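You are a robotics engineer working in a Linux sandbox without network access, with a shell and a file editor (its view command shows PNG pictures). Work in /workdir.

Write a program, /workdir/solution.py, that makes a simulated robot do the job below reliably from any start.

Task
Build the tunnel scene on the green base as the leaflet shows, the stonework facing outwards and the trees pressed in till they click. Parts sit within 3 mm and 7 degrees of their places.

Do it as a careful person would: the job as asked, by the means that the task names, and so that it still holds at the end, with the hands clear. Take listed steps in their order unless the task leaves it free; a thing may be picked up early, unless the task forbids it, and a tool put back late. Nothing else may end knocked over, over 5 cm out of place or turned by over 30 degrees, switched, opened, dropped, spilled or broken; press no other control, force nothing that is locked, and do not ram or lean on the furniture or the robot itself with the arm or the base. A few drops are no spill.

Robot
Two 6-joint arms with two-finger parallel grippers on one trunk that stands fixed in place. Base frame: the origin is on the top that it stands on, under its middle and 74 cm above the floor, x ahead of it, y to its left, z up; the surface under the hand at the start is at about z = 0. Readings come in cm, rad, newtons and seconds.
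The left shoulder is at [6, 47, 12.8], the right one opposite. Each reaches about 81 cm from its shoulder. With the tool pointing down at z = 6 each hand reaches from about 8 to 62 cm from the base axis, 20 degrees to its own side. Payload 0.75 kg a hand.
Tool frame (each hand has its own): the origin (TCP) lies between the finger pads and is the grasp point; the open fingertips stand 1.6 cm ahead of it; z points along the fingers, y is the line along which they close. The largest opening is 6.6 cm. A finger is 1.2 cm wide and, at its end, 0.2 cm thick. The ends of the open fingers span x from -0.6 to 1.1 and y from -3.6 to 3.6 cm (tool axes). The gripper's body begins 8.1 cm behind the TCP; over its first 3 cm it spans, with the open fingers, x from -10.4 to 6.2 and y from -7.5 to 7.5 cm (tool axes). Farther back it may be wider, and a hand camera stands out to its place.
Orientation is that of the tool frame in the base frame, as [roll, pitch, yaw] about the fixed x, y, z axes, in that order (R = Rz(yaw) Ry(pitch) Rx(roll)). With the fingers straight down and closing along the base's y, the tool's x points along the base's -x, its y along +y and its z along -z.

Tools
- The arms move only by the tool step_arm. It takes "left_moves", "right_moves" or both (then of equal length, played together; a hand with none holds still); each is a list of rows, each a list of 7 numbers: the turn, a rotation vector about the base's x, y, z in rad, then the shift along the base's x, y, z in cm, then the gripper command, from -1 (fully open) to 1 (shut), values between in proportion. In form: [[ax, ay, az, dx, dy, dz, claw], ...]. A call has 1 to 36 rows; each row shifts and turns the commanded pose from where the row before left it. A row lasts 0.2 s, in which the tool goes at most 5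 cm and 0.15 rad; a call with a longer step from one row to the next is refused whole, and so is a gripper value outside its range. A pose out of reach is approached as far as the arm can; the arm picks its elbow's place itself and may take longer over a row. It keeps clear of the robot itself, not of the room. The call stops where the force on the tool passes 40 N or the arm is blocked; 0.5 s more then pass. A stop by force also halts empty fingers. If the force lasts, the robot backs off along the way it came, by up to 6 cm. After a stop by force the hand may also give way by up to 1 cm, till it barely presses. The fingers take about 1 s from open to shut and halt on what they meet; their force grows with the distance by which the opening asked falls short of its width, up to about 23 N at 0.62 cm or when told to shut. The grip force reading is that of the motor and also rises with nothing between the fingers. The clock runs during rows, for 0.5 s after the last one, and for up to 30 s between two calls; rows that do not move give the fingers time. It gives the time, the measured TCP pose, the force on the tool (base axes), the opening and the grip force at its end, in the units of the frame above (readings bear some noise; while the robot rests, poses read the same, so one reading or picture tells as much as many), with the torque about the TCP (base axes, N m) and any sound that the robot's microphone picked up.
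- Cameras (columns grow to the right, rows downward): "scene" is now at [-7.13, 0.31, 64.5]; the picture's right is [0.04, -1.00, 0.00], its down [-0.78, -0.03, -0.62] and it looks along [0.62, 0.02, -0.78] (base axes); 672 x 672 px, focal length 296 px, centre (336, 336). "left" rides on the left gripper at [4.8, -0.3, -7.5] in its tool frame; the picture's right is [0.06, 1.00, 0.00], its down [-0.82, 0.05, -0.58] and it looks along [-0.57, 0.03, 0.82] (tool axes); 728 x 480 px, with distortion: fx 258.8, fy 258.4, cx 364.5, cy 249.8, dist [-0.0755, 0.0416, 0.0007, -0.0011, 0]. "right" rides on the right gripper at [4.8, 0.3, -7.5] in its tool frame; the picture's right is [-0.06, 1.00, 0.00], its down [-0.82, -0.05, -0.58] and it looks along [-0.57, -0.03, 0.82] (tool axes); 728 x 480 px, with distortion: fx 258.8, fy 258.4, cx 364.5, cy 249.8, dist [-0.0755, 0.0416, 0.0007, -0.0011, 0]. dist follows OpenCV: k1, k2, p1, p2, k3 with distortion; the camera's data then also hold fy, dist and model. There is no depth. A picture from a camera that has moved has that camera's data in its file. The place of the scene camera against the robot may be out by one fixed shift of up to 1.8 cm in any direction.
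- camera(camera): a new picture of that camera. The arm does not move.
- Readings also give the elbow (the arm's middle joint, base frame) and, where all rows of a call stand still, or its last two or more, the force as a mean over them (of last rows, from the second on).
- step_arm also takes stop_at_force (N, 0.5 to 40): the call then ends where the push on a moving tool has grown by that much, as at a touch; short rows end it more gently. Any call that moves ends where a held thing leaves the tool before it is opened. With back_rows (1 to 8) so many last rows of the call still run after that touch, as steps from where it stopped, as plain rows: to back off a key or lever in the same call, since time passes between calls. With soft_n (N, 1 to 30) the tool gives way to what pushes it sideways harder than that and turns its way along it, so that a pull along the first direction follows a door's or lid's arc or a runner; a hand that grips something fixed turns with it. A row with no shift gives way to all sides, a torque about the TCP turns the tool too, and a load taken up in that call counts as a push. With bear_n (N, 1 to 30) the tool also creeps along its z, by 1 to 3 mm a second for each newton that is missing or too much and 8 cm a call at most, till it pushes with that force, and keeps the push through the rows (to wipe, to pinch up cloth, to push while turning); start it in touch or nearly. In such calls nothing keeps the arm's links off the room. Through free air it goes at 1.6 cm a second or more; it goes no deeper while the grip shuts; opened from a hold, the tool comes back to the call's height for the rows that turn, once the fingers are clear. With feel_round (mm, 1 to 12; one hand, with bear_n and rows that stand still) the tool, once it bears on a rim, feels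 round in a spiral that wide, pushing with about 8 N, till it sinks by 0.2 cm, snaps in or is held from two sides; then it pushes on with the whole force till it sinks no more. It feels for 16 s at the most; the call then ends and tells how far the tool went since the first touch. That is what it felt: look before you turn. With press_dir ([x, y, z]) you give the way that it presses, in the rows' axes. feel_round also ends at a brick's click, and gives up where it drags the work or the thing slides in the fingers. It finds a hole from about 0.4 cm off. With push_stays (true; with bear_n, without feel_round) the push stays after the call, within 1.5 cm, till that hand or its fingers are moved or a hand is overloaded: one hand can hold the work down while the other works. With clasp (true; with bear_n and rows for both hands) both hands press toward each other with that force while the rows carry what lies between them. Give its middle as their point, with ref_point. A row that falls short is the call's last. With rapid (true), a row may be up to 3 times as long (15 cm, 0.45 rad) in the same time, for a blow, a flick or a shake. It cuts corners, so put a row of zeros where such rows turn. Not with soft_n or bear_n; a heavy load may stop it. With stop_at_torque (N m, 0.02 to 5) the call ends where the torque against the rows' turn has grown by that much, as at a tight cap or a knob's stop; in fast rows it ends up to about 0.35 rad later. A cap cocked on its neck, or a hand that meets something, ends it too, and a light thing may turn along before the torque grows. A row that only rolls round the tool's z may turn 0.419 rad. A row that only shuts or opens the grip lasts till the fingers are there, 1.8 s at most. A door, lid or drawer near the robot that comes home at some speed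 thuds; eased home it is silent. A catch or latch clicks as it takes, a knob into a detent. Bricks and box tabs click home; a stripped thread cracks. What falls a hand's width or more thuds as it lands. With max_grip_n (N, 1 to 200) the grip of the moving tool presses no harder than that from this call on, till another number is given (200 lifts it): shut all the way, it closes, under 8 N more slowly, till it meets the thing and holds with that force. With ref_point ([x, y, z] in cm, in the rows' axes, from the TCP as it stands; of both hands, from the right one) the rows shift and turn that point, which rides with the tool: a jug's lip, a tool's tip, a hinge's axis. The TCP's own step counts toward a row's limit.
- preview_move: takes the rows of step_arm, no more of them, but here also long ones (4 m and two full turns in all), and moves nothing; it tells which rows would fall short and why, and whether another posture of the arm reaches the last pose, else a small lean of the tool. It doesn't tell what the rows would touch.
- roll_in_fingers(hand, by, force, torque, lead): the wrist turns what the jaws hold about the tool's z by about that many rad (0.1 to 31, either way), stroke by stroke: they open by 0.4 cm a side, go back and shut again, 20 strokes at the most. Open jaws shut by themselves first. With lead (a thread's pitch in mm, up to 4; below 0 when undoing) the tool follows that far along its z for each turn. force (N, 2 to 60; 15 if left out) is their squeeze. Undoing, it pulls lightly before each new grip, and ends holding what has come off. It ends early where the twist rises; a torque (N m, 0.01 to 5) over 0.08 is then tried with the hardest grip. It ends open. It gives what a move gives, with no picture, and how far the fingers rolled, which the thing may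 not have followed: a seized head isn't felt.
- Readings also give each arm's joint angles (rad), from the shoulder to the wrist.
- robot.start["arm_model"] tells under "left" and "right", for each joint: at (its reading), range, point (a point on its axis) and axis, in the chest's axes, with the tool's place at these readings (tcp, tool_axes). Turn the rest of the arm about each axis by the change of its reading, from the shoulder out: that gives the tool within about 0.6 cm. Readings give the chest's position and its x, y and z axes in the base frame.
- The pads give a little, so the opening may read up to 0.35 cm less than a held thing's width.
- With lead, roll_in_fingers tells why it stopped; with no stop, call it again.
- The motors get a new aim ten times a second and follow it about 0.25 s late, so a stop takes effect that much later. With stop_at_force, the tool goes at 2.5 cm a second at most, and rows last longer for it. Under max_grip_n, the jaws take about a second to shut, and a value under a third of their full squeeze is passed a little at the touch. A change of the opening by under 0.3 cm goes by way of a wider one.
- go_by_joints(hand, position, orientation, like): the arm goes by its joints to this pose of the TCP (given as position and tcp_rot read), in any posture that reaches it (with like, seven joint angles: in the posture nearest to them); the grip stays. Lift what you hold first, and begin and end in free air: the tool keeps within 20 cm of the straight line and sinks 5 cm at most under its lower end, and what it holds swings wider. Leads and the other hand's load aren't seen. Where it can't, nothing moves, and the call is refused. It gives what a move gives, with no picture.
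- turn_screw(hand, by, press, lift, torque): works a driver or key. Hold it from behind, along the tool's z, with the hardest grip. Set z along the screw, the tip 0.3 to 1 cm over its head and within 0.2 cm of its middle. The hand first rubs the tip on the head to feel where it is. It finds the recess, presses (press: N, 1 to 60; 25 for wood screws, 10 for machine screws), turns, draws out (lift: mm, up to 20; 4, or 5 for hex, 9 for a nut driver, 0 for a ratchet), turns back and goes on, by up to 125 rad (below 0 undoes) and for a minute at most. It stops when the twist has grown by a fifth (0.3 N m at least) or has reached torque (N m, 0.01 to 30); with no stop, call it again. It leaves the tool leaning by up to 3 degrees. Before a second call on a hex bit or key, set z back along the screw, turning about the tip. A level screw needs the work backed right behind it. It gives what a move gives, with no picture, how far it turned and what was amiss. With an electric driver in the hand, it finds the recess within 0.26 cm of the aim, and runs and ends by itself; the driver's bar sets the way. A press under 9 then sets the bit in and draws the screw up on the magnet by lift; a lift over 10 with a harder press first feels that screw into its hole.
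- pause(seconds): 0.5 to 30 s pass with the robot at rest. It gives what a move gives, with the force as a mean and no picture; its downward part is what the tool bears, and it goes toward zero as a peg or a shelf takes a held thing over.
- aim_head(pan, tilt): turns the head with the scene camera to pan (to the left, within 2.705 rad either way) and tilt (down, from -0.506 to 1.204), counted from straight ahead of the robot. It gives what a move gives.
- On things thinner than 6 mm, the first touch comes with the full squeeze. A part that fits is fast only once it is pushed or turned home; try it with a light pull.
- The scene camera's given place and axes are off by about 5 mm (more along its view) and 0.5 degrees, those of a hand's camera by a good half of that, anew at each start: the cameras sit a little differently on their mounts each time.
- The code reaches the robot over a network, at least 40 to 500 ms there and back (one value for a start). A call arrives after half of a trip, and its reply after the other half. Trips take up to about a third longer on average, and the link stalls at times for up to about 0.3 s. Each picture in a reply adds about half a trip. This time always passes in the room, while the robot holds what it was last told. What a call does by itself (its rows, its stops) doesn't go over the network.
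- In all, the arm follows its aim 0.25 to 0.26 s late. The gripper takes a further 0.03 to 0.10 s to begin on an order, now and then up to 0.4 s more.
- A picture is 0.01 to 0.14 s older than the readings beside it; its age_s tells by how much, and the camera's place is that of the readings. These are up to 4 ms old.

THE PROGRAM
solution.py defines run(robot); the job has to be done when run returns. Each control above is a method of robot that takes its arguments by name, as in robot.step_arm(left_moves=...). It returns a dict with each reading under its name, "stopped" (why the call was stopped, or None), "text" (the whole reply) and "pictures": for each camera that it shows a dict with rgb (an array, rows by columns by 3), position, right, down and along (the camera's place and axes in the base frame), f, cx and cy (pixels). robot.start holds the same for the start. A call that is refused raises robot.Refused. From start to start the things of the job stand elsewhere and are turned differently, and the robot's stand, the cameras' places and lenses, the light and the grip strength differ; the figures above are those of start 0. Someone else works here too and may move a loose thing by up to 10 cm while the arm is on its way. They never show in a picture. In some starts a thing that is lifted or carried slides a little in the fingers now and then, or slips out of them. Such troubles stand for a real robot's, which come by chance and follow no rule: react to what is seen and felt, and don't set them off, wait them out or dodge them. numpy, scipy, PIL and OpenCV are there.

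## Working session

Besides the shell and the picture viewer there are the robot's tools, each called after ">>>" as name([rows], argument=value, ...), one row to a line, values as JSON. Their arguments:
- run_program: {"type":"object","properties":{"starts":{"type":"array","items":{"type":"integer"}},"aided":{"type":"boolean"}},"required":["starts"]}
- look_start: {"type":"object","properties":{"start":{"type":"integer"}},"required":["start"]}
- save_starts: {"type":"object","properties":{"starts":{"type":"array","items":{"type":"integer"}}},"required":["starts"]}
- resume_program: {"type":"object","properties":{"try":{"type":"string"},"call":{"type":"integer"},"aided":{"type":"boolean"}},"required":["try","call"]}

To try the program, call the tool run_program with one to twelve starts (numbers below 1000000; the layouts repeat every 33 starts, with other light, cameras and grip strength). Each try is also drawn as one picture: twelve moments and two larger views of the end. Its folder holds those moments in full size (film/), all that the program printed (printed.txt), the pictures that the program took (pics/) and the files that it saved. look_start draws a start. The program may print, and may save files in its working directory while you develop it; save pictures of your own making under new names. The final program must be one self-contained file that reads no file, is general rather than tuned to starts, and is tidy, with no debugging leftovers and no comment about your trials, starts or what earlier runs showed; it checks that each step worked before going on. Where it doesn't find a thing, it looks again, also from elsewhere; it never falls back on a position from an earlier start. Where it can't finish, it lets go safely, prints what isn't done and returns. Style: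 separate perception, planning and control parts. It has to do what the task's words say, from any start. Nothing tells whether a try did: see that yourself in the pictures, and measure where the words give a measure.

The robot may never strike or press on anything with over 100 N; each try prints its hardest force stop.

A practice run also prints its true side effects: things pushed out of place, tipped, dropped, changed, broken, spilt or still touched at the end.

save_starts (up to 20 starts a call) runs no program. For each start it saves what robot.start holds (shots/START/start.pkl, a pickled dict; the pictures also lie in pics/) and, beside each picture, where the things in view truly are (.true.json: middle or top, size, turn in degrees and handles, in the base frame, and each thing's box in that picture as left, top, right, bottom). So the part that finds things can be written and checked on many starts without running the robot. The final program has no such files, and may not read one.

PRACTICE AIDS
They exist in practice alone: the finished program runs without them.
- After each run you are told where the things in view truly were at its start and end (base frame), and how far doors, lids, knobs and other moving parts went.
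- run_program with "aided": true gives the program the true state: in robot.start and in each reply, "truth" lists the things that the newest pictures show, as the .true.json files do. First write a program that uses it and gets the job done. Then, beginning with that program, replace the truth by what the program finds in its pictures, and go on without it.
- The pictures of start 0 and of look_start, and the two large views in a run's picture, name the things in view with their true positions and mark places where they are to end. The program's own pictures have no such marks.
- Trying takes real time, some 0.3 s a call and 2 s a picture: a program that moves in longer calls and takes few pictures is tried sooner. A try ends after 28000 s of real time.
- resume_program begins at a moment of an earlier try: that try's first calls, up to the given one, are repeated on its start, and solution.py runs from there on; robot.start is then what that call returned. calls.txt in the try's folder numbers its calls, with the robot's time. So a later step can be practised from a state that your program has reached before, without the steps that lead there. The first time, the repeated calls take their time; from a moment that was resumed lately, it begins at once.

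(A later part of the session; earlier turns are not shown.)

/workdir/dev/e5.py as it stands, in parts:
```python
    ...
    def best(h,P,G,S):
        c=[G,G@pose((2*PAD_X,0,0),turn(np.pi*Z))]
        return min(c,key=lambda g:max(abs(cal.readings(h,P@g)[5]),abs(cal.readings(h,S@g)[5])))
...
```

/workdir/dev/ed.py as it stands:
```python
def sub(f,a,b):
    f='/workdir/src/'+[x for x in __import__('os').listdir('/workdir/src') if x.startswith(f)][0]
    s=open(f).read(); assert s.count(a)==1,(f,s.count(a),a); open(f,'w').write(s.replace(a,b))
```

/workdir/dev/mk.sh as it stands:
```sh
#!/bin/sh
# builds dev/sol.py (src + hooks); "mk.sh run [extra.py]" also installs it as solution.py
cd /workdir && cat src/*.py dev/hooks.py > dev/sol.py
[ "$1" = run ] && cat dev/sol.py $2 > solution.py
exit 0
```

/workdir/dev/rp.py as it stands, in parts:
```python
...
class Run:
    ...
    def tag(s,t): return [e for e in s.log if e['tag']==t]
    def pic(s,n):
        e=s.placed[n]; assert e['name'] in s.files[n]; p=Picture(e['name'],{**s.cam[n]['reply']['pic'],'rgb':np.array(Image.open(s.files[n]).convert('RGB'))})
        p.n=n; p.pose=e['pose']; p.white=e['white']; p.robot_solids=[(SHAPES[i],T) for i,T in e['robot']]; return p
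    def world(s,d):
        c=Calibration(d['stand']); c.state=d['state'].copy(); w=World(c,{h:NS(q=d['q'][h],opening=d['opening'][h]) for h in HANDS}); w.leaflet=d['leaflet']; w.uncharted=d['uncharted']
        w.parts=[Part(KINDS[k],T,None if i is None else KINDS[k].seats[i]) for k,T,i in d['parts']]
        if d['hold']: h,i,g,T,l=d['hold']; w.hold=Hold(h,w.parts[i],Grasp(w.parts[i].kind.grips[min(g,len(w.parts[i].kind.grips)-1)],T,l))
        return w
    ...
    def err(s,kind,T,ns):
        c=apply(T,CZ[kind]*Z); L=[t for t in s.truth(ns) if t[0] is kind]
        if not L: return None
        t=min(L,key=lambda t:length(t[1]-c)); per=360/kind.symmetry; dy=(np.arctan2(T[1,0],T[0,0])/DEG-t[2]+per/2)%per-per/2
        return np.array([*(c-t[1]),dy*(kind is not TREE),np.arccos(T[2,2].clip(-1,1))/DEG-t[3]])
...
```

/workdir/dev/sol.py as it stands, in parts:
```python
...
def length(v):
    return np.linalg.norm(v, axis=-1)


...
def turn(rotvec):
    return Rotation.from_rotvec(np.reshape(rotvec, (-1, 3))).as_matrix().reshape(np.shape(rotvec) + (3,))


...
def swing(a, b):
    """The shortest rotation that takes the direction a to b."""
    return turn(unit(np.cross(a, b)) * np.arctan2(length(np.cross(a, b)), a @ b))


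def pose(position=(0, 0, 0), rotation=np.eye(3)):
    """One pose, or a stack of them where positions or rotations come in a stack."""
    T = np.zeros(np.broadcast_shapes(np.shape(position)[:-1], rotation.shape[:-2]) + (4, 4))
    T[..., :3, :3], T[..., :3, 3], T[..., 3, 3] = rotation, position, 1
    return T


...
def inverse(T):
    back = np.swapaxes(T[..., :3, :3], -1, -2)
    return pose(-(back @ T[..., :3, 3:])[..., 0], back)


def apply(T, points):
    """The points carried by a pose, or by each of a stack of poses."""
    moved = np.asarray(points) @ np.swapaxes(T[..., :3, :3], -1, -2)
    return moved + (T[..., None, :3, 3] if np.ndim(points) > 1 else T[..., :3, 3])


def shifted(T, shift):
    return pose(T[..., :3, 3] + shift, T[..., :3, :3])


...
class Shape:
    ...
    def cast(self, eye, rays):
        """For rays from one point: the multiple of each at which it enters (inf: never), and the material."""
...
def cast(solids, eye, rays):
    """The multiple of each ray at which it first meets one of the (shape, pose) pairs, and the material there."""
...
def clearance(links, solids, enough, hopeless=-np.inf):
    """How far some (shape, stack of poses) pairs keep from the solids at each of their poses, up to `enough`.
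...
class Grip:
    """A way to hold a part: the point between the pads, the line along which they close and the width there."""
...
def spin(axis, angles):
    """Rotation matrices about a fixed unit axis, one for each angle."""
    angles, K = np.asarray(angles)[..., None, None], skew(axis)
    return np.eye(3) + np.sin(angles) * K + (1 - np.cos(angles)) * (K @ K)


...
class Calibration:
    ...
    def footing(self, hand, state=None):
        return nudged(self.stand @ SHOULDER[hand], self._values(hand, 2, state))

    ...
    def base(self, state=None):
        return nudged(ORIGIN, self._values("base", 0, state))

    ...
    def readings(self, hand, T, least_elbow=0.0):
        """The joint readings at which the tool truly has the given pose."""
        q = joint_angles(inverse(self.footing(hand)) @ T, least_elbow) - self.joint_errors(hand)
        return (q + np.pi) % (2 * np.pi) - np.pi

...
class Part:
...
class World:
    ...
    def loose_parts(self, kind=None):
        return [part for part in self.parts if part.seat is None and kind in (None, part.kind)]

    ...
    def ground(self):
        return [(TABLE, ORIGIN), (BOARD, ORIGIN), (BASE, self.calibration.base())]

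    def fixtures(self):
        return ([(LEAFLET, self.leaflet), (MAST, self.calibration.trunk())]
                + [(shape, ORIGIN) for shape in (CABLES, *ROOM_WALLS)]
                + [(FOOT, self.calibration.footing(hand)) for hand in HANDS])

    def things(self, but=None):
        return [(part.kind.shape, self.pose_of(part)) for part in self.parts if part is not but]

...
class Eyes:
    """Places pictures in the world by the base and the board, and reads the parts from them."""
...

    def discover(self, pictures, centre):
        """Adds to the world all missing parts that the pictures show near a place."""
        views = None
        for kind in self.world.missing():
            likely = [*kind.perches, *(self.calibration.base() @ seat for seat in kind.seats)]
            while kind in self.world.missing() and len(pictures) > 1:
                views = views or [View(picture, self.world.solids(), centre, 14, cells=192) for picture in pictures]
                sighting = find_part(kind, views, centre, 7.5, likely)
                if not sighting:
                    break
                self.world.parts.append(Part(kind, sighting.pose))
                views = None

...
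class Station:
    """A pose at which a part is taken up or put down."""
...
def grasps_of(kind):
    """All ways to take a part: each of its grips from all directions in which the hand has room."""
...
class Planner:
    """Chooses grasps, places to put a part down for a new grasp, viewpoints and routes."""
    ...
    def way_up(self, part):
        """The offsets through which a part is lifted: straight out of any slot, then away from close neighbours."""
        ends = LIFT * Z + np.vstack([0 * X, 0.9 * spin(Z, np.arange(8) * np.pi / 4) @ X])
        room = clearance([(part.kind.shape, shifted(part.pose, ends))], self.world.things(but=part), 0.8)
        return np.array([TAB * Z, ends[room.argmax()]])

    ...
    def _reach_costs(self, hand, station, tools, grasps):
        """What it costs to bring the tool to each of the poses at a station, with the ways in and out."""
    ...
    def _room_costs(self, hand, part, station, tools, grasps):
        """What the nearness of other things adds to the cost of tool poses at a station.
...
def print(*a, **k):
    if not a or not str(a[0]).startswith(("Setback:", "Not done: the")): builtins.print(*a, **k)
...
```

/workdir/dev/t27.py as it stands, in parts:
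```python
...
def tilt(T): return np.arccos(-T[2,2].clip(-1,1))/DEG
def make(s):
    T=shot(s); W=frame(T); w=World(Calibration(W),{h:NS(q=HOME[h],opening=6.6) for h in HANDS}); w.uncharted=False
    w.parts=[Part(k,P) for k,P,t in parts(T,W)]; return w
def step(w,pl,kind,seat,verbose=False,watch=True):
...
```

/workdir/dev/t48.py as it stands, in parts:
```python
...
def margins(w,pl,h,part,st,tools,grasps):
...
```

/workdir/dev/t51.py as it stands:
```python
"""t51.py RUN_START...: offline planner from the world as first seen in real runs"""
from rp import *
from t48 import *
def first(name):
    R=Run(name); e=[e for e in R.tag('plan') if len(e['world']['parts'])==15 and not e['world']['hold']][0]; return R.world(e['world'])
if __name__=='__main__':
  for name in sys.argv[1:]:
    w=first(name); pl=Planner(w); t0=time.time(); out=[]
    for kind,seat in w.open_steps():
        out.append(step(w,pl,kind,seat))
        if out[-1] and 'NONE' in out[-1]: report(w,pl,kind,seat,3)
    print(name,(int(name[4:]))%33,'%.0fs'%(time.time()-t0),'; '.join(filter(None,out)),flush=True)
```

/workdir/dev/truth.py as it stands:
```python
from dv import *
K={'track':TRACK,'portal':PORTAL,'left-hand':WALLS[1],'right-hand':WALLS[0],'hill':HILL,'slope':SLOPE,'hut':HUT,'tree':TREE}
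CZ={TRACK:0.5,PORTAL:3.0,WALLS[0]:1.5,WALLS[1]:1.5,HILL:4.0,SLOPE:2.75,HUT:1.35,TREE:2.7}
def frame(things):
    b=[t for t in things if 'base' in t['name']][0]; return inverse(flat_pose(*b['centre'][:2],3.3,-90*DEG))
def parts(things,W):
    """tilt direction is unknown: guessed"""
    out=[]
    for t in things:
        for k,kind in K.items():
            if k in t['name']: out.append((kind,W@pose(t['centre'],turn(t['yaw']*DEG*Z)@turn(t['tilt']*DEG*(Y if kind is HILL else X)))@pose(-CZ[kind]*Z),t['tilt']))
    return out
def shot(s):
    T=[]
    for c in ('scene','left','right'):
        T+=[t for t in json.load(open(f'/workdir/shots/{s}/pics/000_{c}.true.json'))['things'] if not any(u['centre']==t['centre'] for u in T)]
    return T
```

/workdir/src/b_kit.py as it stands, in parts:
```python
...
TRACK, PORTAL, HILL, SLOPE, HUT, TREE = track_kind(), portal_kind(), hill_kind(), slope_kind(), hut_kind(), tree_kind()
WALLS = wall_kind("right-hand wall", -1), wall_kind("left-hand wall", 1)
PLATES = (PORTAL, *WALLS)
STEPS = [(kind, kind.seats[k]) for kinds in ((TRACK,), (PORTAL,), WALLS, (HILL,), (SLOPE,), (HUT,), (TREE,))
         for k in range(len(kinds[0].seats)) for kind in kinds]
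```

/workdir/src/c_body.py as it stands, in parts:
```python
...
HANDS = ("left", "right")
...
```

```bash
cd /workdir/dev; cat > t52.py <<'E'
from t51 import *
w=first('017_142'); pl=Planner(w); p=min(w.loose_parts(TREE),key=lambda p:p.pose[0,3]); print(p.pose[:3,3],w.calibration.footing('left')[:3,3])
kind=TREE; G=grasps_of(kind); twins = pose(rotation=spin(Z, np.arange(kind.symmetry) * 2 * np.pi / kind.symmetry)); tools=twins[:,None]@np.array([g.pose for g in G])
st=Station(p.pose,pl.way_up(p)[::-1],np.inf); h='left'
c=pl._reach_costs(h,st,tools,G); a,i=np.nonzero(np.isfinite(c)); k=np.argsort(c[a,i]); a,i=a[k],i[k]
r=margins(w,pl,h,p,st,tools[a,i],[G[j] for j in i]); rc=pl._room_costs(h,p,st,tools[a,i],[G[j] for j in i])
for j in list(range(8))+list(np.argsort(-r[:,-1])[:8]):
    T=st.pose@tools[a[j],i[j]]; print('  ',r[j],'cost %.1f %.1f tilt %.0f'%(c[a[j],i[j]],rc[j],tilt(T)),w.calibration.readings(h,T),T[:3,1])
E
./py t52.py; cat x_foot.py | head -60; tail -30 ../runs/019_start7/printed.txt | cut -c1-200
```

```text
[-36.348  -2.908  -2.468] [-42.706 -27.696   9.526]
   [ 2.086  2.775  1.772  4.     4.     3.811 11.216] cost 0.0 0.0 tilt 0 [-0.266 -0.132  2.349  0.047  0.911 -0.034] [-0.983  0.183 -0.   ]
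   [ 2.086  2.775  1.772  4.     4.     3.811 11.216] cost 0.0 0.0 tilt 0 [-0.266 -0.132  2.349  0.047  0.911 -0.034] [-0.983  0.183 -0.   ]
   [ 2.077  2.702  1.773  4.     4.     3.71  11.111] cost 0.0 0.0 tilt 0 [-0.269 -0.132  2.349  0.047  0.911  0.224] [-0.902  0.431 -0.001]
   [ 2.077  2.702  1.773  4.     4.     3.71  11.111] cost 0.0 0.0 tilt 0 [-0.269 -0.132  2.349  0.047  0.911  0.224] [-0.902  0.431 -0.001]
   [ 2.162  2.822  1.773  4.     4.     2.639 11.08 ] cost 0.0 0.0 tilt 0 [-0.262 -0.133  2.349  0.047  0.911 -0.293] [-0.997 -0.078  0.001]
   [ 2.162  2.822  1.773  4.     4.     2.639 11.08 ] cost 0.0 0.0 tilt 0 [-0.262 -0.133  2.349  0.047  0.911 -0.293] [-0.997 -0.078  0.001]
   [ 2.117  2.719  1.881  4.     4.     4.    10.281] cost 0.0 0.0 tilt 0 [-0.272 -0.133  2.35   0.047  0.911  0.483] [-0.76   0.65  -0.001]
   [ 2.117  2.719  1.881  4.     4.     4.    10.281] cost 0.0 0.0 tilt 0 [-0.272 -0.133  2.35   0.047  0.911  0.483] [-0.76   0.65  -0.001]
   [ 1.974  2.377  1.721  4.     4.     1.844 13.459] cost 0.2 0.0 tilt 15 [-0.254  0.044  2.172  0.031  1.173 -0.015] [-0.983  0.183 -0.   ]
   [ 1.974  2.377  1.721  4.     4.     1.844 13.459] cost 0.2 0.0 tilt 15 [-0.254  0.044  2.172  0.031  1.173 -0.015] [-0.983  0.183 -0.   ]
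   [ 1.436  1.809  1.739  4.     4.     1.068 13.348] cost 0.4 0.2 tilt 23 [-0.25   0.135  2.087  0.026  1.298 -0.009] [-0.983  0.183 -0.   ]
   [ 1.436  1.809  1.739  4.     4.     1.068 13.348] cost 0.4 0.2 tilt 23 [-0.25   0.135  2.087  0.026  1.298 -0.009] [-0.983  0.183 -0.   ]
   [ 1.189  1.474  1.705  4.     4.     0.899 13.248] cost 0.8 1.6 tilt 30 [-0.246  0.225  2.006  0.022  1.42  -0.005] [-0.983  0.183 -0.   ]
   [ 1.189  1.474  1.705  4.     4.     0.899 13.248] cost 0.8 1.6 tilt 30 [-0.246  0.225  2.006  0.022  1.42  -0.005] [-0.983  0.183 -0.   ]
   [ 0.785  1.318  1.657  4.     4.     0.546 13.159] cost 1.2 3.8 tilt 38 [-0.243  0.315  1.929  0.018  1.538 -0.002] [-0.983  0.183 -0.   ]
   [ 0.785  1.318  1.657  4.     4.     0.546 13.159] cost 1.2 3.8 tilt 38 [-0.243  0.315  1.929  0.018  1.538 -0.002] [-0.983  0.183 -0.   ]
def main(robot):
    link=Link(robot); rng=np.random.default_rng(int(abs(robot.start['left_position'][0])*1000)); out=[]
    for h,a in link.arms.items(): a.follow([HOME[h]],FAST)
    h='left'; arm=link.arms[h]; shown=0
    for opening in (6.6,4.05,3.0):
      arm.set_grip(opening); n=0
      while n<150:
        a=rng.uniform(-2.4,0.1); p=SHOULDER[h][:3,3]*(1,1,0)+rng.uniform(7,14)*np.array([np.cos(a),np.sin(a),0])+rng.uniform(0,5)*Z
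        T=pose(p,spin(Z,rng.uniform(0,6.28))@spin(Y,np.pi-rng.uniform(0,1.1))@spin(Z,rng.uniform(0,6.28)))
        d=unit(np.array([np.cos(a),np.sin(a),rng.uniform(0,1.2)])); S=shifted(T,11*d)
        q=joint_angles(inverse(SHOULDER[h])@np.array([S,T]))
        if not within_limits(q,.03).all(): continue
        M=[(FOOT,SHOULDER[h]),(MAST,ORIGIN)]
        if clearance(arm_solids(SHOULDER[h],np.linspace(arm.q,q[0],30),6.6)[:4],M,9).min()<5: continue
        if clearance(arm_solids(SHOULDER[h],q[1:],6.6)[2:4],M,9).min()<1 and rng.random()<.75: continue
        A=np.concatenate([tool_pose(np.linspace(arm.q,q[0],9)),inverse(SHOULDER[h])@T[None]]); A[0]=arm.command; steps=gap(A[1:],A[:-1]).tolist()
        r=robot.robot.preview_move(left_moves=[[*s[3:],*s[:3],arm.claw] for s in steps]); out.append((opening,S,T,r['text'])); n+=1
        if shown<2: print(list(r),r['text']); shown+=1
    pickle.dump(out,open('prev.pkl','wb'))
def verdict(robot): pass
['stopped', 'text', 'every row is in reach', 'truth', 'pictures'] every row is in reach
['stopped', 'text', 'every row is in reach', 'truth', 'pictures'] every row is in reach
0 setbacks t 55 cpu 11 mem 93 pics 0
```

```bash
cd /workdir/dev; python - <<'E'
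from ed import sub
sub('b',"""grips=[Grip((0, 0, 3.8), X, 2.55, beyond=0.9, flat=False)], rests=[Y],
                perches""","""grips=[Grip((0, 0, 3.8 + z), X, 2.55, 5 * abs(z), beyond=0.9, flat=False) for z in (0, -1, 1)],
                rests=[Y], perches""")
E
./mk.sh; ./py t51.py 017_142 | tail -1; cat > t53.py <<'E'
from t27 import *
import matplotlib; 
E
cat > t53.py <<'E'
from t27 import *
for name in ('tree','hut','hill','slope'):
    print(name)
    L=[]
    for s in range(33):
        T=shot(s); W=frame(T)
        for t in T:
            if name in t['name']:
                c=apply(W,t['centre']); L.append((*c[:2],t['tilt'],min(np.hypot(t['centre'][0]-6,abs(t['centre'][1])-47),99),np.hypot(*t['centre'][:2])))
    L=np.array(L); print(np.percentile(L,[0,10,50,90,100],axis=0).round(1).T); print([t['size'] for t in T if name in t['name']][0])
    if name=='tree': print(L[L[:,2]>20].round().astype(int).tolist())
E
./py t53.py
```

```text
017_142 10 52s track1 l0(1,0|1.60) NONE; hut0 r0(41,45|1.85)+r1(7,7|1.62) ; tree2 l1(36,53|2.37)+l0(16,7|2.04)+l0(39,52|2.12) 
tree
[[-52.3 -37.3 -26.3  -5.9  10.9]
 [-35.1 -24.8 -18.9   1.   17.6]
 [  0.    0.    0.   90.  109. ]
 [ 12.7  14.4  29.5  41.5  52.7]
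 [  8.3  16.3  32.9  54.   64.1]]
[2.6, 2.6, 7.0]
[[-33, -28, 90, 15, 33], [-23, -27, 90, 15, 33], [-13, -18, 90, 27, 28], [-17, -35, 90, 29, 22], [-15, -20, 96, 29, 24], [-14, -17, 90, 35, 22], [-48, 1, 90, 30, 63], [-34, -17, 109, 14, 42], [-14, -18, 90, 32, 28], [11, -17, 90, 47, 17], [-26, -27, 90, 17, 31], [-12, -14, 90, 38, 23], [-13, -15, 90, 30, 33], [-16, -17, 90, 36, 27], [-13, -17, 90, 30, 32], [-17, -18, 55, 25, 34], [-37, -20, 90, 13, 39], [-18, -20, 106, 30, 23], [-52, -10, 90, 19, 57], [-11, -15, 90, 37, 28], [-14, -17, 91, 37, 26], [-37, -11, 90, 16, 40], [-36, 11, 91, 36, 54], [-13, -17, 90, 36, 22]]
hut
[[ 11.   19.4  30.   37.5  38.3]
 [-24.7 -21.3  -0.2   9.6  14.8]
 [  0.    0.    0.    0.   86. ]
 [ 20.1  26.2  35.5  45.3  50.7]
 [ 10.9  26.8  45.1  52.4  61.9]]
[3.2, 2.4, 2.7]
hill
[[ 19.6  21.   24.   38.2  38.9]
 [-25.3  -6.3   4.9  13.8  20.5]
 [  0.    0.    0.    7.   90. ]
 [ 17.2  31.4  44.6  50.9  52.1]
 [ 18.2  31.6  45.5  58.9  64.4]]
[5.8, 9.6, 9.6]
slope
[[  2.4  17.2  29.5  37.9  39.4]
 [-26.1 -24.2  -4.8   5.9  14.7]
 [  0.    0.    0.    6.   35. ]
 [ 14.2  22.7  33.8  44.1  48.5]
 [ 10.9  18.1  40.4  52.6  57.4]]
[5.8, 5.6, 7.1]
```

```bash
cd /workdir/dev; cat > t54.py <<'E'
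"""random drop poses: t54.py seed seconds [kinds]"""
from t27 import *
rng=np.random.default_rng(int(sys.argv[1])); t00=time.time(); from collections import Counter; tally=Counter()
def case(seed,kinds):
    rng=np.random.default_rng(seed); s=int(rng.integers(33)); w=make(s); kind=kinds[rng.integers(len(kinds))]
    n=rng.choice([i for i,(k,_) in enumerate(STEPS) if k is kind]); w.parts=[Part(k,w.calibration.base()@T,T) for k,T in STEPS[:n]]
    while True:
        x=rng.uniform(*((-45,0) if kind is TREE else (-35,20) if kind in PLATES else (5,42))); y=rng.uniform(-32,13)
        ups=kind.rests+[Z]*(kind is TREE and rng.random()<.3)
        lying=pose(rotation=turn(rng.uniform(0,6.28)*Z)@swing(ups[rng.integers(len(ups))],Z))@pose(-kind.shape.middle); T=shifted(lying,np.array([x,y,0]))
        c=apply(T,kind.shape.corners); eye=np.array([x,y,1000.]); hs=(1-cast(w.ground(),eye,c*(1,1,0)-eye)[0])*1000
        if np.ptp(hs)>.05: continue
        T=shifted(T,(hs.max()-c[:,2].min())*Z)
        if clearance([(kind.shape,T[None])],w.things()+w.fixtures(),1)[0]>.3: break
    w.parts.append(Part(kind,T)); return w,kind,STEPS[n][1],s
KS=[TREE,TREE,HUT,HILL,SLOPE,SLOPE,PORTAL,*WALLS,TRACK]
if __name__=='__main__':
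  seed=int(sys.argv[1])
  while time.time()-t00<float(sys.argv[2]):
    seed+=1; w,kind,seat,s=case(seed,KS); T=w.parts[-1].pose; t0=time.time(); r=step(w,Planner(w),kind,seat,True,watch=False); bad=any(x in r for x in ('NONE','LOOP','NOROUTE'))
    tally[kind.name,bad]+=1
    if bad: print(seed,'lay',s,inverse(w.calibration.stand)[:2,3].round(),apply(T,kind.shape.middle).round(1),T[:3,2].round(1),'foot %.0f'%min(length((apply(T,kind.shape.middle)-w.calibration.footing(h)[:3,3])[:2]) for h in HANDS),r,'%.0fs'%(time.time()-t0),flush=True)
  print(sorted(tally.items()))
E
(timeout 570 ./py t54.py 0 500 > /tmp/p_a.txt 2>&1 & timeout 570 ./py t54.py 1000 500 > /tmp/p_b.txt 2>&1; wait); cat /tmp/p_a.txt /tmp/p_b.txt | cut -c1-400
```

```text
4 lay 23 [34. -0.] [13.3 -8.5 -1.8] [0. 0. 1.] foot 39 track1  NONE 1s
9 lay 13 [29.  4.] [19.2  7.7 -1.9] [0.5 0.9 0. ] foot 45 left-1  NONE 2s
17 lay 24 [39. 10.] [ -4.3 -15.4  -1.9] [ 1.  -0.2  0. ] foot 38 left-0  NONE 0s
28 lay 21 [29. -0.] [  7.1 -30.6  -3. ] [-0.3  1.   0. ] foot 40 left-0  NONE 0s
51 lay 12 [34. 10.] [  8.4 -24.4  -2.9] [0. 0. 1.] foot 46 track1  NONE 1s
56 lay 12 [34. 10.] [18.9  0.6 -1.9] [-0.3  1.   0. ] foot 47 right0  NONE 0s
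75 lay 21 [29. -0.] [ 37.1 -31.4  -1.7] [0. 0. 1.] foot 13 hut0  NONE 0s
94 lay 1 [29. -0.] [17.8 -8.9 -1. ] [ 0.8 -0.5  0. ] foot 32 hut0  NONE 6s
114 lay 5 [29.  4.] [-29.  -24.8  -3. ] [-0.1  1.   0. ] foot 14 right1  NONE 0s
117 lay 4 [34. -0.] [  6.3 -28.4  -3. ] [-0.4 -0.9  0. ] foot 40 left-0  NONE 4s
122 lay 28 [34.  4.] [-14.2 -22.6  -3. ] [-0.9 -0.4  0. ] foot 29 left-0  NONE 2s
124 lay 29 [29. -0.] [18.3  1.7 -1.9] [ 0.8 -0.6  0. ] foot 38 right1  NONE 3s
137 lay 16 [39. 10.] [ -2.5 -21.8  -3. ] [-1.  -0.2  0. ] foot 37 left-0  NONE 3s
152 lay 22 [29.  4.] [ 14.6 -29.8  -2.1] [-0.2  1.   0. ] foot 37 hut0  NONE 5s
157 lay 1 [29. -0.] [ 36.9 -14.3  -1.7] [-0.3 -0.9  0. ] foot 13 hut0  NONE 0s
166 lay 30 [29. -0.] [  3.8 -21.6  -3. ] [-0.4 -0.9  0. ] foot 43 right0  NONE 0s
168 lay 12 [34. 10.] [6.4 4.8 1.6] [ 0.3 -0.9  0. ] foot 55 hut0  NONE 1s
183 lay 32 [34. -0.] [ 30.5 -28.4  -2.9] [0. 0. 1.] foot 16 track1  NONE 0s
197 lay 30 [29. -0.] [  8.  -30.4  -2.9] [0. 0. 1.] foot 39 track1  NONE 2s
203 lay 10 [34.  4.] [-30.2 -21.6  -3. ] [0.9 0.4 0. ] foot 14 right1  NONE 0s
234 lay 14 [39. -0.] [6.7 6.5 0.3] [-0.9  0.5  0. ] foot 56 left-0  NONE 1s
239 lay 27 [39. -0.] [-12.9 -13.5  -0.9] [1. 0. 0.] foot 40 tree0  NONE 4s
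246 lay 23 [34. -0.] [16.8  3.2 -0.6] [-0.2 -1.   0. ] foot 43 hut0  NONE 0s
247 lay 10 [34.  4.] [-14.  -13.3  -1.9] [0.1 1.  0. ] foot 32 right0  NONE 0s
249 lay 23 [34. -0.] [ 21.6 -22.3  -2.9] [0. 0. 1.] foot 26 track1  NONE 0s
267 lay 18 [29. -0.] [ 35.3 -31.   -0.4] [1.  0.2 0. ] foot 14 slope1  NONE 0s
276 lay 21 [29. -0.] [ 14.3 -14.1  -1.9] [ 1.  -0.1  0. ] foot 33 left-0  NONE 2s
315 lay 21 [29. -0.] [-22.6 -21.9  -3. ] [-1.  -0.2  0. ] foot 25 right0  NONE 3s
353 lay 5 [29.  4.] [-29.5 -31.5  -3. ] [0.5 0.9 0. ] foot 16 right0  NONE 0s
[(('hill', False), 40), (('hut', False), 35), (('hut', True), 6), (('left-hand wall', False), 34), (('left-hand wall', True), 8), (('portal', False), 52), (('right-hand wall', False), 33), (('right-hand wall', True), 8), (('slope', False), 74), (('slope', True), 1), (('track', False), 47), (('track', True), 5), (('tree', False), 63), (('tree', True), 1)]
1025 lay 24 [39. 10.] [ 13.2 -21.8  -3. ] [0.8 0.5 0. ] foot 45 left-1  NONE 2s
1029 lay 18 [29. -0.] [-32.3 -23.7  -3. ] [-0.7 -0.7  0. ] foot 15 left-0  NONE 2s
1045 lay 23 [34. -0.] [ 4.6 -6.8  0.3] [-1. -0.  0.] foot 47 left-0  NONE 2s
1048 lay 23 [34. -0.] [ 16.8 -22.2  -3. ] [-1.   0.2  0. ] foot 30 right1  NONE 0s
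1053 lay 9 [34.  4.] [ 10.6 -25.8  -3. ] [-1.  -0.3  0. ] foot 41 left-1  NONE 3s
1060 lay 2 [29.  4.] [ 36.5 -10.   -2.9] [0. 0. 1.] foot 20 track1  NONE 0s
1069 lay 17 [39. -0.] [31.4 11.1 -2.9] [0. 0. 1.] foot 47 track0  NONE 1s
1084 lay 7 [34.  4.] [-29.8 -30.3  -3. ] [-0.8  0.6  0. ] foot 13 left-1  NONE 2s
1093 lay 28 [34.  4.] [ -6.3 -12.8  -1.9] [0.7 0.8 0. ] foot 39 right0  NONE 1s
1116 lay 6 [34.  4.] [ 37.  -11.1  -2.9] [0. 0. 1.] foot 22 track1  NONE 0s
1132 lay 27 [39. -0.] [-8.9  4.8  1.3] [0.8 0.5 0. ] foot 54 tree2  NONE 5s
1144 lay 15 [34. -0.] [18.5  2.6 -1.9] [ 0.7 -0.7  0. ] foot 42 right0  NONE 3s
1156 lay 8 [34. -0.] [ -6.1 -13.   -1.9] [0.7 0.7 0. ] foot 44 left-0  NONE 0s
1161 lay 12 [34. 10.] [  5.8 -22.6  -3. ] [ 0.9 -0.4  0. ] foot 44 right0  NONE 0s
1187 lay 3 [34. 10.] [ 15.  -11.2  -1.9] [-1. -0.  0.] foot 45 left-0  NONE 0s
1192 lay 2 [29.  4.] [18.   7.3 -1.9] [0.9 0.5 0. ] foot 45 left-1  NONE 1s
1202 lay 22 [29.  4.] [ -7.8 -29.2  -2. ] [ 0.4 -0.9  0. ] foot 35 tree1 l0(39,52|1.77) NOROUTE2 2s
1258 lay 0 [39. -0.] [-34.7 -21.6  -3. ] [ 0.9 -0.5  0. ] foot 17 right0  NONE 0s
1280 lay 22 [29.  4.] [35.4 12.2 -2.9] [0. 0. 1.] foot 39 track1  NONE 0s
1296 lay 21 [29. -0.] [ 34.1 -21.   -2.1] [0.8 0.6 0. ] foot 13 hut0  NONE 0s
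[(('hill', False), 30), (('hut', False), 38), (('hut', True), 1), (('left-hand wall', False), 30), (('left-hand wall', True), 8), (('portal', False), 31), (('right-hand wall', False), 25), (('right-hand wall', True), 5), (('slope', False), 74), (('track', False), 40), (('track', True), 4), (('tree', False), 76), (('tree', True), 2)]
```

```bash
cd /workdir/dev; python - <<'E'
from ed import sub
sub('b',"""                + [Grip((0, 0, 0.7), X, 5.6, 5, beyond=0.0)],
""","""                + [Grip((0, 0, 0.7), X, 5.6, 5, beyond=0.0)]
                + [Grip((x * high_end, 0, top / 2), Z, top, 7, beyond=0.0) for x, top in ((2.5, 3.8), (-2.5, 1.1))],
""")
sub('b',"""grips=[Grip((0, 0, 1.2), X, 3.05), Grip((0, 0, 1.2), Y, 2.3, 1)], rests=[Z, X, -X, Y, -Y])""","""grips=[Grip((0, 0, 1.2), X, 3.05), Grip((0, 0, 1.2), Y, 2.3, 1), Grip((0, 0, 1.35), Z, 2.75, 7)],
                rests=[Z, X, -X, Y, -Y])""")
E
./mk.sh; cat > t55.py <<'E'
"""replay all discover events"""
from rp import *
for name in sys.argv[1:]:
    R=Run(name); out=[]; ev=R.tag('discover')
    for e in ev:
        if e['t']>400: continue
        w=R.world(e['world']); n=len(w.parts); Eyes(w).discover([R.pic(k) for k in e['pics']],e['centre'])
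        nxt=[x for x in R.log[[id(x) for x in R.log].index(id(e))+1:] if 'world' in x][0]; old=len(nxt['world']['parts'])-n
        if old!=len(w.parts)-n: out.append('t%.0f: %d->%d'%(e['t'],old,len(w.parts)-n))
        for p in w.parts[n:]:
            er=R.err(p.kind,p.pose,e['pics'])
            if er is None or length(er[:3])>.5: out.append('t%.0f BAD %s %s'%(e['t'],p.kind.name,er))
    print(name,len(ev),out,flush=True)
E
(timeout 570 ./py t55.py 017_132 017_133 017_137 017_139 017_144 017_163 > /tmp/p_a.txt 2>&1 & timeout 570 ./py t55.py 017_142 017_145 017_147 017_154 017_157 017_158  > /tmp/p_b.txt 2>&1; wait); cat /tmp/p_a.txt /tmp/p_b.txt | cut -c1-400
```

```text
017_132 10 ['t92: 3->2']
017_133 11 []
017_137 9 []
017_139 15 []
017_144 11 ['t120: 2->0']
017_163 8 []
017_142 25 ['t80: 2->1']
017_145 11 ['t81: 2->1']
017_147 9 ['t81: 3->1']
017_154 10 []
017_157 10 ['t76: 3->2']
017_158 8 ['t76 BAD hill [0.005 0.53  0.026 0.596 0.528]', 't98: 2->1']
```

```bash
cd /workdir/dev; grep -n "^def find_part" -A62 ../src/e_parts.py; grep -n "def discover" -A14 ../src/e_parts.py; for a in "144 120" "145 81" "147 81" "157 76" "158 98"; do set -- $a; grep -E "^ +$2 +(discover|found)" ../runs/017_start$1/trace.txt | cut -c1-140; done
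```

```text
181:def find_part(kind, views, centre, radius, likely):
182-    """Searches views from several sides for a part near a place; gives a sighting or None.
183-
184-    Some likely poses are tried first, then all attitudes.
185-    """
186-    shape, loose = kind.shape, spread_of(0.4, 0.1)
187-
188-    def promising(poses):
189-        scores = sum(view.score(shape, poses) for view in views)
190-        return poses[scores > max(0.7 * scores.max(), len(views))]
191-
192-    perches = np.array([T for T in likely if length((T[:3, 3] - centre)[:2]) < radius])
193-    if len(perches):
194-        sightings = [Sighting(kind, views, T, spread_of(0.1, 0.02)) for T in promising(perches)]
195-        sightings = [s for s in sightings if s.agreement > 0.45 and s.support > 0.5 and s.pattern > 0.1]
196-        if sightings:
197-            return max(sightings, key=lambda s: s.support * s.agreement)
198-    span = np.arange(-radius, radius + 0.1, 0.7)
199-    points = np.concatenate([grid(centre[0] + span, centre[1] + span, z).reshape(-1, 3)
200-                             for z in np.arange(TABLE_TOP + 0.4, 11, 0.7)])
201-    density = np.sort([view.density(shape, points) for view in views], 0)
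202-    density = (density[-2] + density.mean(0)) / 2
203-    if density.max() < 0.15:
204-        return None
205-    poses = pose(points[density.argmax()], ATTITUDES) @ pose(-shape.middle)
206-    poses = promising(climb(shape, views, poses, spread_of(0.17 * shape.radius, 0.2), rounds=12))
207-    if not len(poses):
208-        return None
209-    best = max((Sighting(kind, views, T, loose) for T in distinct(kind, poses, 3)), key=lambda s: s.merit)
210-    flips = best.pose @ pose(shape.middle, turn(np.pi * np.eye(4, 3))) @ pose(-shape.middle)
211-    best = max([best] + [Sighting(kind, views, T, loose) for T in promising(flips)], key=lambda s: s.merit)
212-    plain = best.agreement > 0.48 + 10 / max(best.extent, 1) and best.support > 0.5 and best.spill < 0.25
213-    central = abs(apply(best.pose, shape.middle) - centre)[:2].max() < radius + 1.5
214-    body = apply(best.pose, shape.probes[shape.probes[:, 2] >= 0])
215-    possible = all(solid.distance(apply(inverse(T), body)).min() > -0.55 for solid, T in views[0].solids)
216-    return best if plain and central and possible and best.pattern > 0.1 else None
217-
218-
219-def views_of(shape, T, pictures, solids):
220-    """Views around a shape's expected place, from those pictures that have it before them."""
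221-    centre = apply(T, shape.middle)
222-    return [View(picture, solids, centre, 1.15 * shape.radius + 2) for picture in pictures
223-            if picture.frames(picture.project(centre[None]), border=-60)[0]]
224-
225-
226-def measure_again(kind, views, expected, pivot, play, upsets, trust=0.03):
227-    """Measures a part that is likely to be where it is expected, but may have given way.
228-
229-    `play` is the covariance of its giving way and `upsets` are some larger ways to do so, in the axes of `pivot`.
230-    Another pose is believed only if its quality is better by `trust`.
231-    """
232-
233-    def spread_at(point):
234-        lever = np.block([[np.eye(3), -skew(point - pivot[:3, 3])], [np.zeros((3, 3)), np.eye(3)]])
235-        lever = lever @ np.kron(np.eye(2), pivot[:3, :3])
236-        return lever @ play @ lever.T
237-
238-    starts = climb(kind.shape, views, pivot @ upsets @ inverse(pivot) @ expected, spread_at(apply(expected, kind.shape.middle)))
239-    spread = spread_at(expected[:3, 3])
240-    firm = Sighting(kind, views, expected, 0.03 * spread + spread_of(0.03, 0.005))
241-    moved = max((Sighting(kind, views, expected, 4 * spread, start) for start in (expected, *starts[::2])),
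242-                key=lambda s: s.quality)
243-    return firm if firm.quality > moved.quality - trust else moved
444:    def discover(self, pictures, centre):
445-        """Adds to the world all missing parts that the pictures show near a place."""
446-        views = None
447-        for kind in self.world.missing():
448-            likely = [*kind.perches, *(self.calibration.base() @ seat for seat in kind.seats)]
449-            while kind in self.world.missing() and len(pictures) > 1:
450-                views = views or [View(picture, self.world.solids(), centre, 14, cells=192) for picture in pictures]
451-                sighting = find_part(kind, views, centre, 7.5, likely)
452-                if not sighting:
453-                    break
454-                self.world.parts.append(Part(kind, sighting.pose))
455-                views = None
456-
457-    def has_vanished(self, part, picture):
458-        """Whether a picture plainly shows that a part is no longer at its place."""
  120 discover [23.37 -5.76  0.95] [22, 23, 13]
  120    found hill [21.07  4.91 -1.41] [-0.86 -0.08 -0.39] agr 0.63 sup 0.85 spill 0.03 pat 1.00 ext 272
  120    found slope [23.23 -5.26 -1.41] [   0.14   -0.1  -108.13] agr 0.84 sup 0.90 spill 0.00 pat 1.00 ext 248
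   81 discover [24.09 -6.2   1.19] [14, 15, 13]
   81    found hill [24.34 -6.9  -1.42] [  4.28  -2.89 -58.98] agr 0.58 sup 0.83 spill 0.04 pat 1.00 ext 463
   81    found track [ 23.96 -15.9   -1.58] [-0.85 -0.28 -0.06] agr 0.67 sup 0.87 spill 0.08 pat 1.89 ext 490
   81 discover [ 23.73 -17.64   1.27] [16, 17, 13]
   81    found slope [ 23.55 -26.1   -2.56] [ 0.21 -0.19 27.86] agr 0.74 sup 0.89 spill 0.00 pat 1.00 ext 294
   81    found slope [21.05 -4.44 -1.23] [ 7.53 -2.11 -0.67] agr 0.70 sup 0.85 spill 0.00 pat 1.00 ext 195
   81    found track [ 24.03 -15.89  -1.51] [-0.31 -0.2  -0.11] agr 0.72 sup 0.87 spill 0.15 pat 1.40 ext 599
   76 discover [39.   -2.59 -0.34] [14, 15, 13]
   76    found hill [38.39  2.07 -2.52] [   0.41   -0.98 -165.9 ] agr 0.62 sup 0.82 spill 0.04 pat 1.00 ext 401
   76    found slope [ 37.12 -10.09  -2.57] [  0.01  -0.19 -58.94] agr 0.71 sup 0.86 spill 0.01 pat 1.00 ext 272
   76    found slope [27.26  4.66 -1.46] [ -0.46   0.3  102.74] agr 0.81 sup 0.88 spill 0.00 pat 1.00 ext 243
   98 discover [25.47 -2.16  0.76] [18, 19, 13]
   98    found slope [25.35 -2.25 -1.41] [  0.25  -0.36 -23.13] agr 0.84 sup 0.85 spill 0.00 pat 1.00 ext 296
   98    found hut [28.15  7.63 -2.14] [ -1.37  -0.73 163.07] agr 0.71 sup 0.69 spill 0.00 pat 1.00 ext 128
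```

```bash
cd /workdir/dev; grep -E "^ +80 +(discover|found)" ../runs/017_start142/trace.txt | cut -c1-140;  grep -E "^ +92 +(discover|found)" ../runs/017_start132/trace.txt | cut -c1-140; grep -E "^ +76 +(discover|found)" ../runs/017_start158/trace.txt | cut -c1-140; sed -n 1,180p ../src/e_parts.py
```

```text
   80 discover [ 13.28 -25.01   0.28] [18, 19, 13]
   80    found slope [ 13.46 -24.95  -2.52] [-0.6   0.47 14.85] agr 0.83 sup 0.89 spill 0.00 pat 1.00 ext 243
   80    found track [  0.13 -17.91  -0.5 ] [-110.14    0.33    0.26] agr 0.69 sup 0.65 spill 0.22 pat 0.65 ext 236
   92 discover [  0.56 -16.88   1.44] [18, 19, 13]
   92    found tree [  7.76 -22.24  -2.5 ] [  0.54  -0.4  -25.4 ] agr 0.71 sup 0.76 spill 0.00 pat 1.00 ext 70
   92    found track [  0.03 -15.86  -1.56] [-0.46 -0.07  0.07] agr 0.69 sup 0.81 spill 0.15 pat 1.58 ext 583
   92    found left-hand wall [  0.72 -10.66  -2.35] [-49.02 -26.66 165.14] agr 0.60 sup 0.78 spill 0.07 pat 0.33 ext 91
   76 discover [37.81  5.49 -0.48] [14, 15, 13]
   76    found hill [38.13  9.91 -2.47] [ -0.3   -0.44 -13.4 ] agr 0.63 sup 0.85 spill 0.03 pat 1.00 ext 451
   76    found slope [35.05 -2.55 -1.85] [ -2.96  14.22 -22.83] agr 0.67 sup 0.92 spill 0.01 pat 1.00 ext 286


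# ======================================================================================
# Perception: finding and measuring the parts
# ======================================================================================

DIRECTIONS = unit(np.array([v for v in product(range(-2, 3), repeat=3) if 2 in np.abs(v)], float))
ATTITUDES = np.concatenate([turn(yaw * Z) @ Rotation.create_group("O").as_matrix() for yaw in np.arange(4) * np.pi / 8])


@cache
class Skin:
    """Patches that cover a shape's surface, and from which directions the shape itself doesn't hide them."""

    def __init__(self, shape, samples=20000):
        triangles = np.concatenate([hull.points[hull.simplices] for hull in shape.hulls])
        normals = np.concatenate([hull.equations[:, :3] for hull in shape.hulls])
        materials = np.repeat(shape.materials, [hull.nsimplex for hull in shape.hulls])
        areas = length(np.cross(triangles[:, 1] - triangles[:, 0], triangles[:, 2] - triangles[:, 0])) / 2
        face = RANDOM.choice(len(areas), samples, p=areas / areas.sum())
        points = np.einsum("nk,nkc->nc", RANDOM.dirichlet((1, 1, 1), samples), triangles[face])
        outside = shape.distance(points + 0.01 * normals[face]) > 0
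        points, face = points[outside], face[outside]
        size = np.sqrt(areas.sum() * outside.mean() / 150)
        keys = np.column_stack([np.round(points / size), np.round(normals[face] * 0.9), materials[face]])
        keys, patch, counts = np.unique(keys, axis=0, return_inverse=True, return_counts=True)
        sums = np.column_stack([np.bincount(patch, column) for column in np.hstack([points, normals[face]]).T])
        self.points = (sums[:, :3] / counts[:, None]).astype(np.float32)
        self.areas = (sums[:, 3:] * areas.sum() / samples).astype(np.float32)
        self.materials = keys[:, -1].astype(int)
        self.open = np.array([shape.cast(eye, self.points - eye)[0] > 0.99 for eye in 50 * DIRECTIONS])
        self.open |= DIRECTIONS @ unit(self.areas).T < 0.1


class View:
    """A square cut from a picture around some place.

    For each cell and material, `gain` tells from -1 to 1 how much the colour speaks for that material and
    against the solids that are known to be there.
    """

    def __init__(self, picture, solids, centre, radius, cells=128):
        self.picture, self.solids, self.cells = picture, solids, cells
        along = unit(centre - picture.eye)
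        right = unit(np.cross(picture.pose[:3, 1], along))
        self.pose = pose(picture.eye, np.column_stack([right, np.cross(along, right), along]))
        self.pitch = 2 * radius / length(centre - picture.eye) / cells
        span = (np.arange(cells) - (cells - 1) / 2) * self.pitch
        self.rays = grid(span, span, 1.0).reshape(-1, 3) @ self.pose[:3, :3].T
        depth, known = (a.reshape(cells, cells) for a in cast(solids + picture.robot_solids, picture.eye, self.rays))
        pixels = picture.project(picture.eye + self.rays).reshape(cells, cells, 2)
        tints = picture.tints(picture.sample(pixels))
        likeness = np.array([np.maximum(-3.5 * np.log1p(tint_misfit(tints, material) / 6), -5) for material in TINTS])
        background = np.max([np.where(widened(known == material, 1), likeness[material], -5) for material in TINTS], 0)
        telling = picture.frames(pixels) & (known != MOTLEY) & (known >= 0)
        telling[[0, -1], :] = telling[:, [0, -1]] = False
        self.gain = np.clip((likeness - background) / 2, -1, 1) * telling
        self.depth, self.known = np.where(telling, depth, 0).astype(np.float32), known

    def cell(self, local):
        """Row and column for points in the view's own axes."""
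        scale = np.float32(1 / self.pitch) / np.maximum(local[..., 2], 0.1)
        return tuple(np.clip(local[..., k] * scale + self.cells / 2, 0, self.cells - 1).astype(int) for k in (1, 0))

    def score(self, shape, poses):
        """Roughly the gain over a shape's outline, in square cm, for each of many poses."""
        skin, relative = Skin(shape), (inverse(self.pose) @ poses).astype(np.float32)
        local = apply(relative, skin.points)
        cell = self.cell(local)
        toward = unit(inverse(relative)[:, :3, 3] - shape.middle).astype(np.float32)
        shown = np.maximum(toward @ skin.areas.T, 0) * skin.open[(toward @ DIRECTIONS.T).argmax(1)]
        return (shown * self.gain[(skin.materials, *cell)] * (local[..., 2] < self.depth[cell] + 0.2)).sum(1)

    def density(self, shape, points):
        """How much of the surroundings of each point has the shape's colours."""
        local = apply(inverse(self.pose), points)
        blur = 0.35 * shape.radius / np.median(local[:, 2]) / self.pitch
        colour = cv2.GaussianBlur(np.maximum(self.gain[main_materials(shape)].max(0), 0), (0, 0), blur)
        return colour[self.cell(local)] * (local[:, 2] < self.depth[self.cell(local)])

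    def cover(self, shape, T):
        """Gain and area inside a shape's outline, then those of a band around it, in square cm."""
        depth, material = (a.reshape(self.depth.shape) for a in cast([(shape, T)], self.picture.eye, self.rays))
        size = self.pitch * length(apply(T, shape.middle) - self.picture.eye)
        inside = (depth < self.depth + 0.05) & (self.known != material)
        band = widened(material >= 0, 0.7 / size) & ~widened(material >= 0, 0.25 / size) & (self.depth > 0)
        beside = self.gain[main_materials(shape)].max(0)[band] > 0.5
        return np.array([self.gain[(material[inside], *np.nonzero(inside))].sum(), inside.sum(),
                         beside.sum(), band.sum()]) * size ** 2


def widened(mask, cells):
    return cv2.dilate(mask.astype(np.uint8), np.ones((2 * round(cells) + 1,) * 2, np.uint8)) > 0


@cache
def main_materials(shape):
    areas = np.bincount(Skin(shape).materials, length(Skin(shape).areas))
    return np.flatnonzero(areas > 0.25 * areas.sum())


def pattern_evidence(kind, T, pictures, solids):
    """Above zero where the pictures show a part's patterned face on the side on which the pose has it.

    A pattern makes the brightness vary along the face by more than the grain does, which the hue shows.
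    """
    face, through = kind.pattern[0].reshape(-1, 3), kind.pattern[1]
    evidence = 0.0
    for picture in pictures:
        toward = apply(inverse(T), picture.eye) - face.mean(0)
        facing = -unit(through) @ unit(toward)
        points = face if facing > 0 else face + through
        points = points[picture.sees(apply(T, points), solids)]
        if len(points) > 15:
            pixels = np.array([picture.project(apply(T, points + 0.14 * side * X)) for side in SIDES])
            grain, _, roughness = np.median(picture.tints(picture.sample(pixels)).std(0), 0)
            clarity = np.clip((abs(facing) * picture.focal[0] / length(toward) - 1.5) / 3.5, 0, 1)
            evidence += np.sign(facing) * clarity * np.clip(np.log(roughness / (0.009 + 2 * grain) + 1e-6), -1, 1)
    return evidence


class Sighting:
    """A part's pose as fitted to some views, with the measures of how well it explains them."""

    def __init__(self, kind, views, expected, spread, start=None):
        pictures, solids = [view.picture for view in views], views[0].solids
        fit = Fit(kind.shape, pictures, solids, expected, spread, (7, 5, 4, 3, 2), start)
        self.pose, self.spread, self.agreement, self.extent = fit.pose, fit.spread, fit.agreement, fit.extent
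        gain, self.area, beside, band = sum(view.cover(kind.shape, self.pose) for view in views)
        self.support, self.spill = gain / max(self.area, 1), beside / max(band, 1)
        self.pattern = pattern_evidence(kind, self.pose, pictures, solids) if kind.pattern else 1.0
        self.quality = self.agreement + 0.5 * (self.support - self.spill)
        self.present = self.agreement > 0.4 and self.agreement + self.support > 0.68
        self.merit = (gain - beside) * (0.5 + self.agreement) * (1 + 0.2 * np.tanh(self.pattern))


def climb(shape, views, poses, spread, rounds=9):
    """Improves many poses at once by ever smaller random steps, drops the worse ones and gives the best first."""
    jolt = np.linalg.cholesky(spread).T
    for k in range(rounds):
        steps = RANDOM.normal(size=(len(poses), max(8, 200 // len(poses)), 6)) @ jolt * 0.8 ** k
        steps[:, 0] = 0
        tried = nudged(poses[:, None] @ pose(shape.middle), steps) @ pose(-shape.middle)
        scores = sum(view.score(shape, tried.reshape(-1, 4, 4)) for view in views).reshape(len(poses), -1)
        kept = np.argsort(-scores.max(1))[:max(6, int(0.72 * len(poses)))]
        poses = tried[kept, scores.argmax(1)[kept]]
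    return poses


def displacement(kind, A, B):
    """How far the corners of a part lie apart at two poses, at the most."""
    if kind.symmetry > 2:
        return length(apply(A, kind.shape.corners * Z) - apply(B, kind.shape.corners * Z)).max()
    twins = B @ pose(rotation=spin(Z, np.arange(kind.symmetry) * 2 * np.pi / kind.symmetry))
    return length(apply(A, kind.shape.corners) - apply(twins, kind.shape.corners)).max(1).min()


def sits_at(kind, T, seat):
    """Whether a part at some pose is well within what the task allows for a seat; it can't truly be lower."""
    off = np.maximum(apply(T, kind.shape.middle) - apply(seat, kind.shape.middle), (-np.inf, -np.inf, 0))
    on_rim = kind is TRACK and abs(off @ seat[:3, 1]) > 0.12
    return not on_rim and length(off) < 0.25 and T[2, 2] > np.cos(4.5 * DEG) and displacement(kind, T, seat) < 0.55


def leans_at(kind, T, seat):
    """Whether a part is a portal that stands in a seat, but has tipped against the side of its slot."""
    tipped = [seat @ pose(-0.6 * Z, spin(X, lean)) @ pose(0.6 * Z) for lean in (-LEAN, LEAN)]
    return (kind is PORTAL and abs(T[:3, 2] @ seat[:3, 1]) > 0.45 * LEAN
            and min(displacement(kind, T, leaning) for leaning in tipped) < 0.65)


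def distinct(kind, poses, count):
    """The first so many of the poses that differ clearly from one another."""
    kept = []
    for T in poses:
        if len(kept) < count and all(displacement(kind, T, other) > 0.2 * kind.shape.radius for other in kept):
            kept.append(T)
    return kept
```

```bash
cd /workdir/dev; python - <<'E'
from ed import sub
sub('e',"""    plain = best.agreement > 0.48 + 10 / max(best.extent, 1) and best.support > 0.5 and best.spill < 0.25
    central = abs(apply(best.pose, shape.middle) - centre)[:2].max() < radius + 1.5
""","""    central = abs(apply(best.pose, shape.middle) - centre)[:2].max() < radius + 1.5
    support, spill = (0.5, 0.25) if central else (0.8, 0.1)
    plain = best.agreement > 0.48 + 10 / max(best.extent, 1) and best.support > support and best.spill < spill
""")
sub('e',"return best if plain and central and possible and","return best if plain and possible and")
E
./mk.sh run
```

```text
(no output)
```

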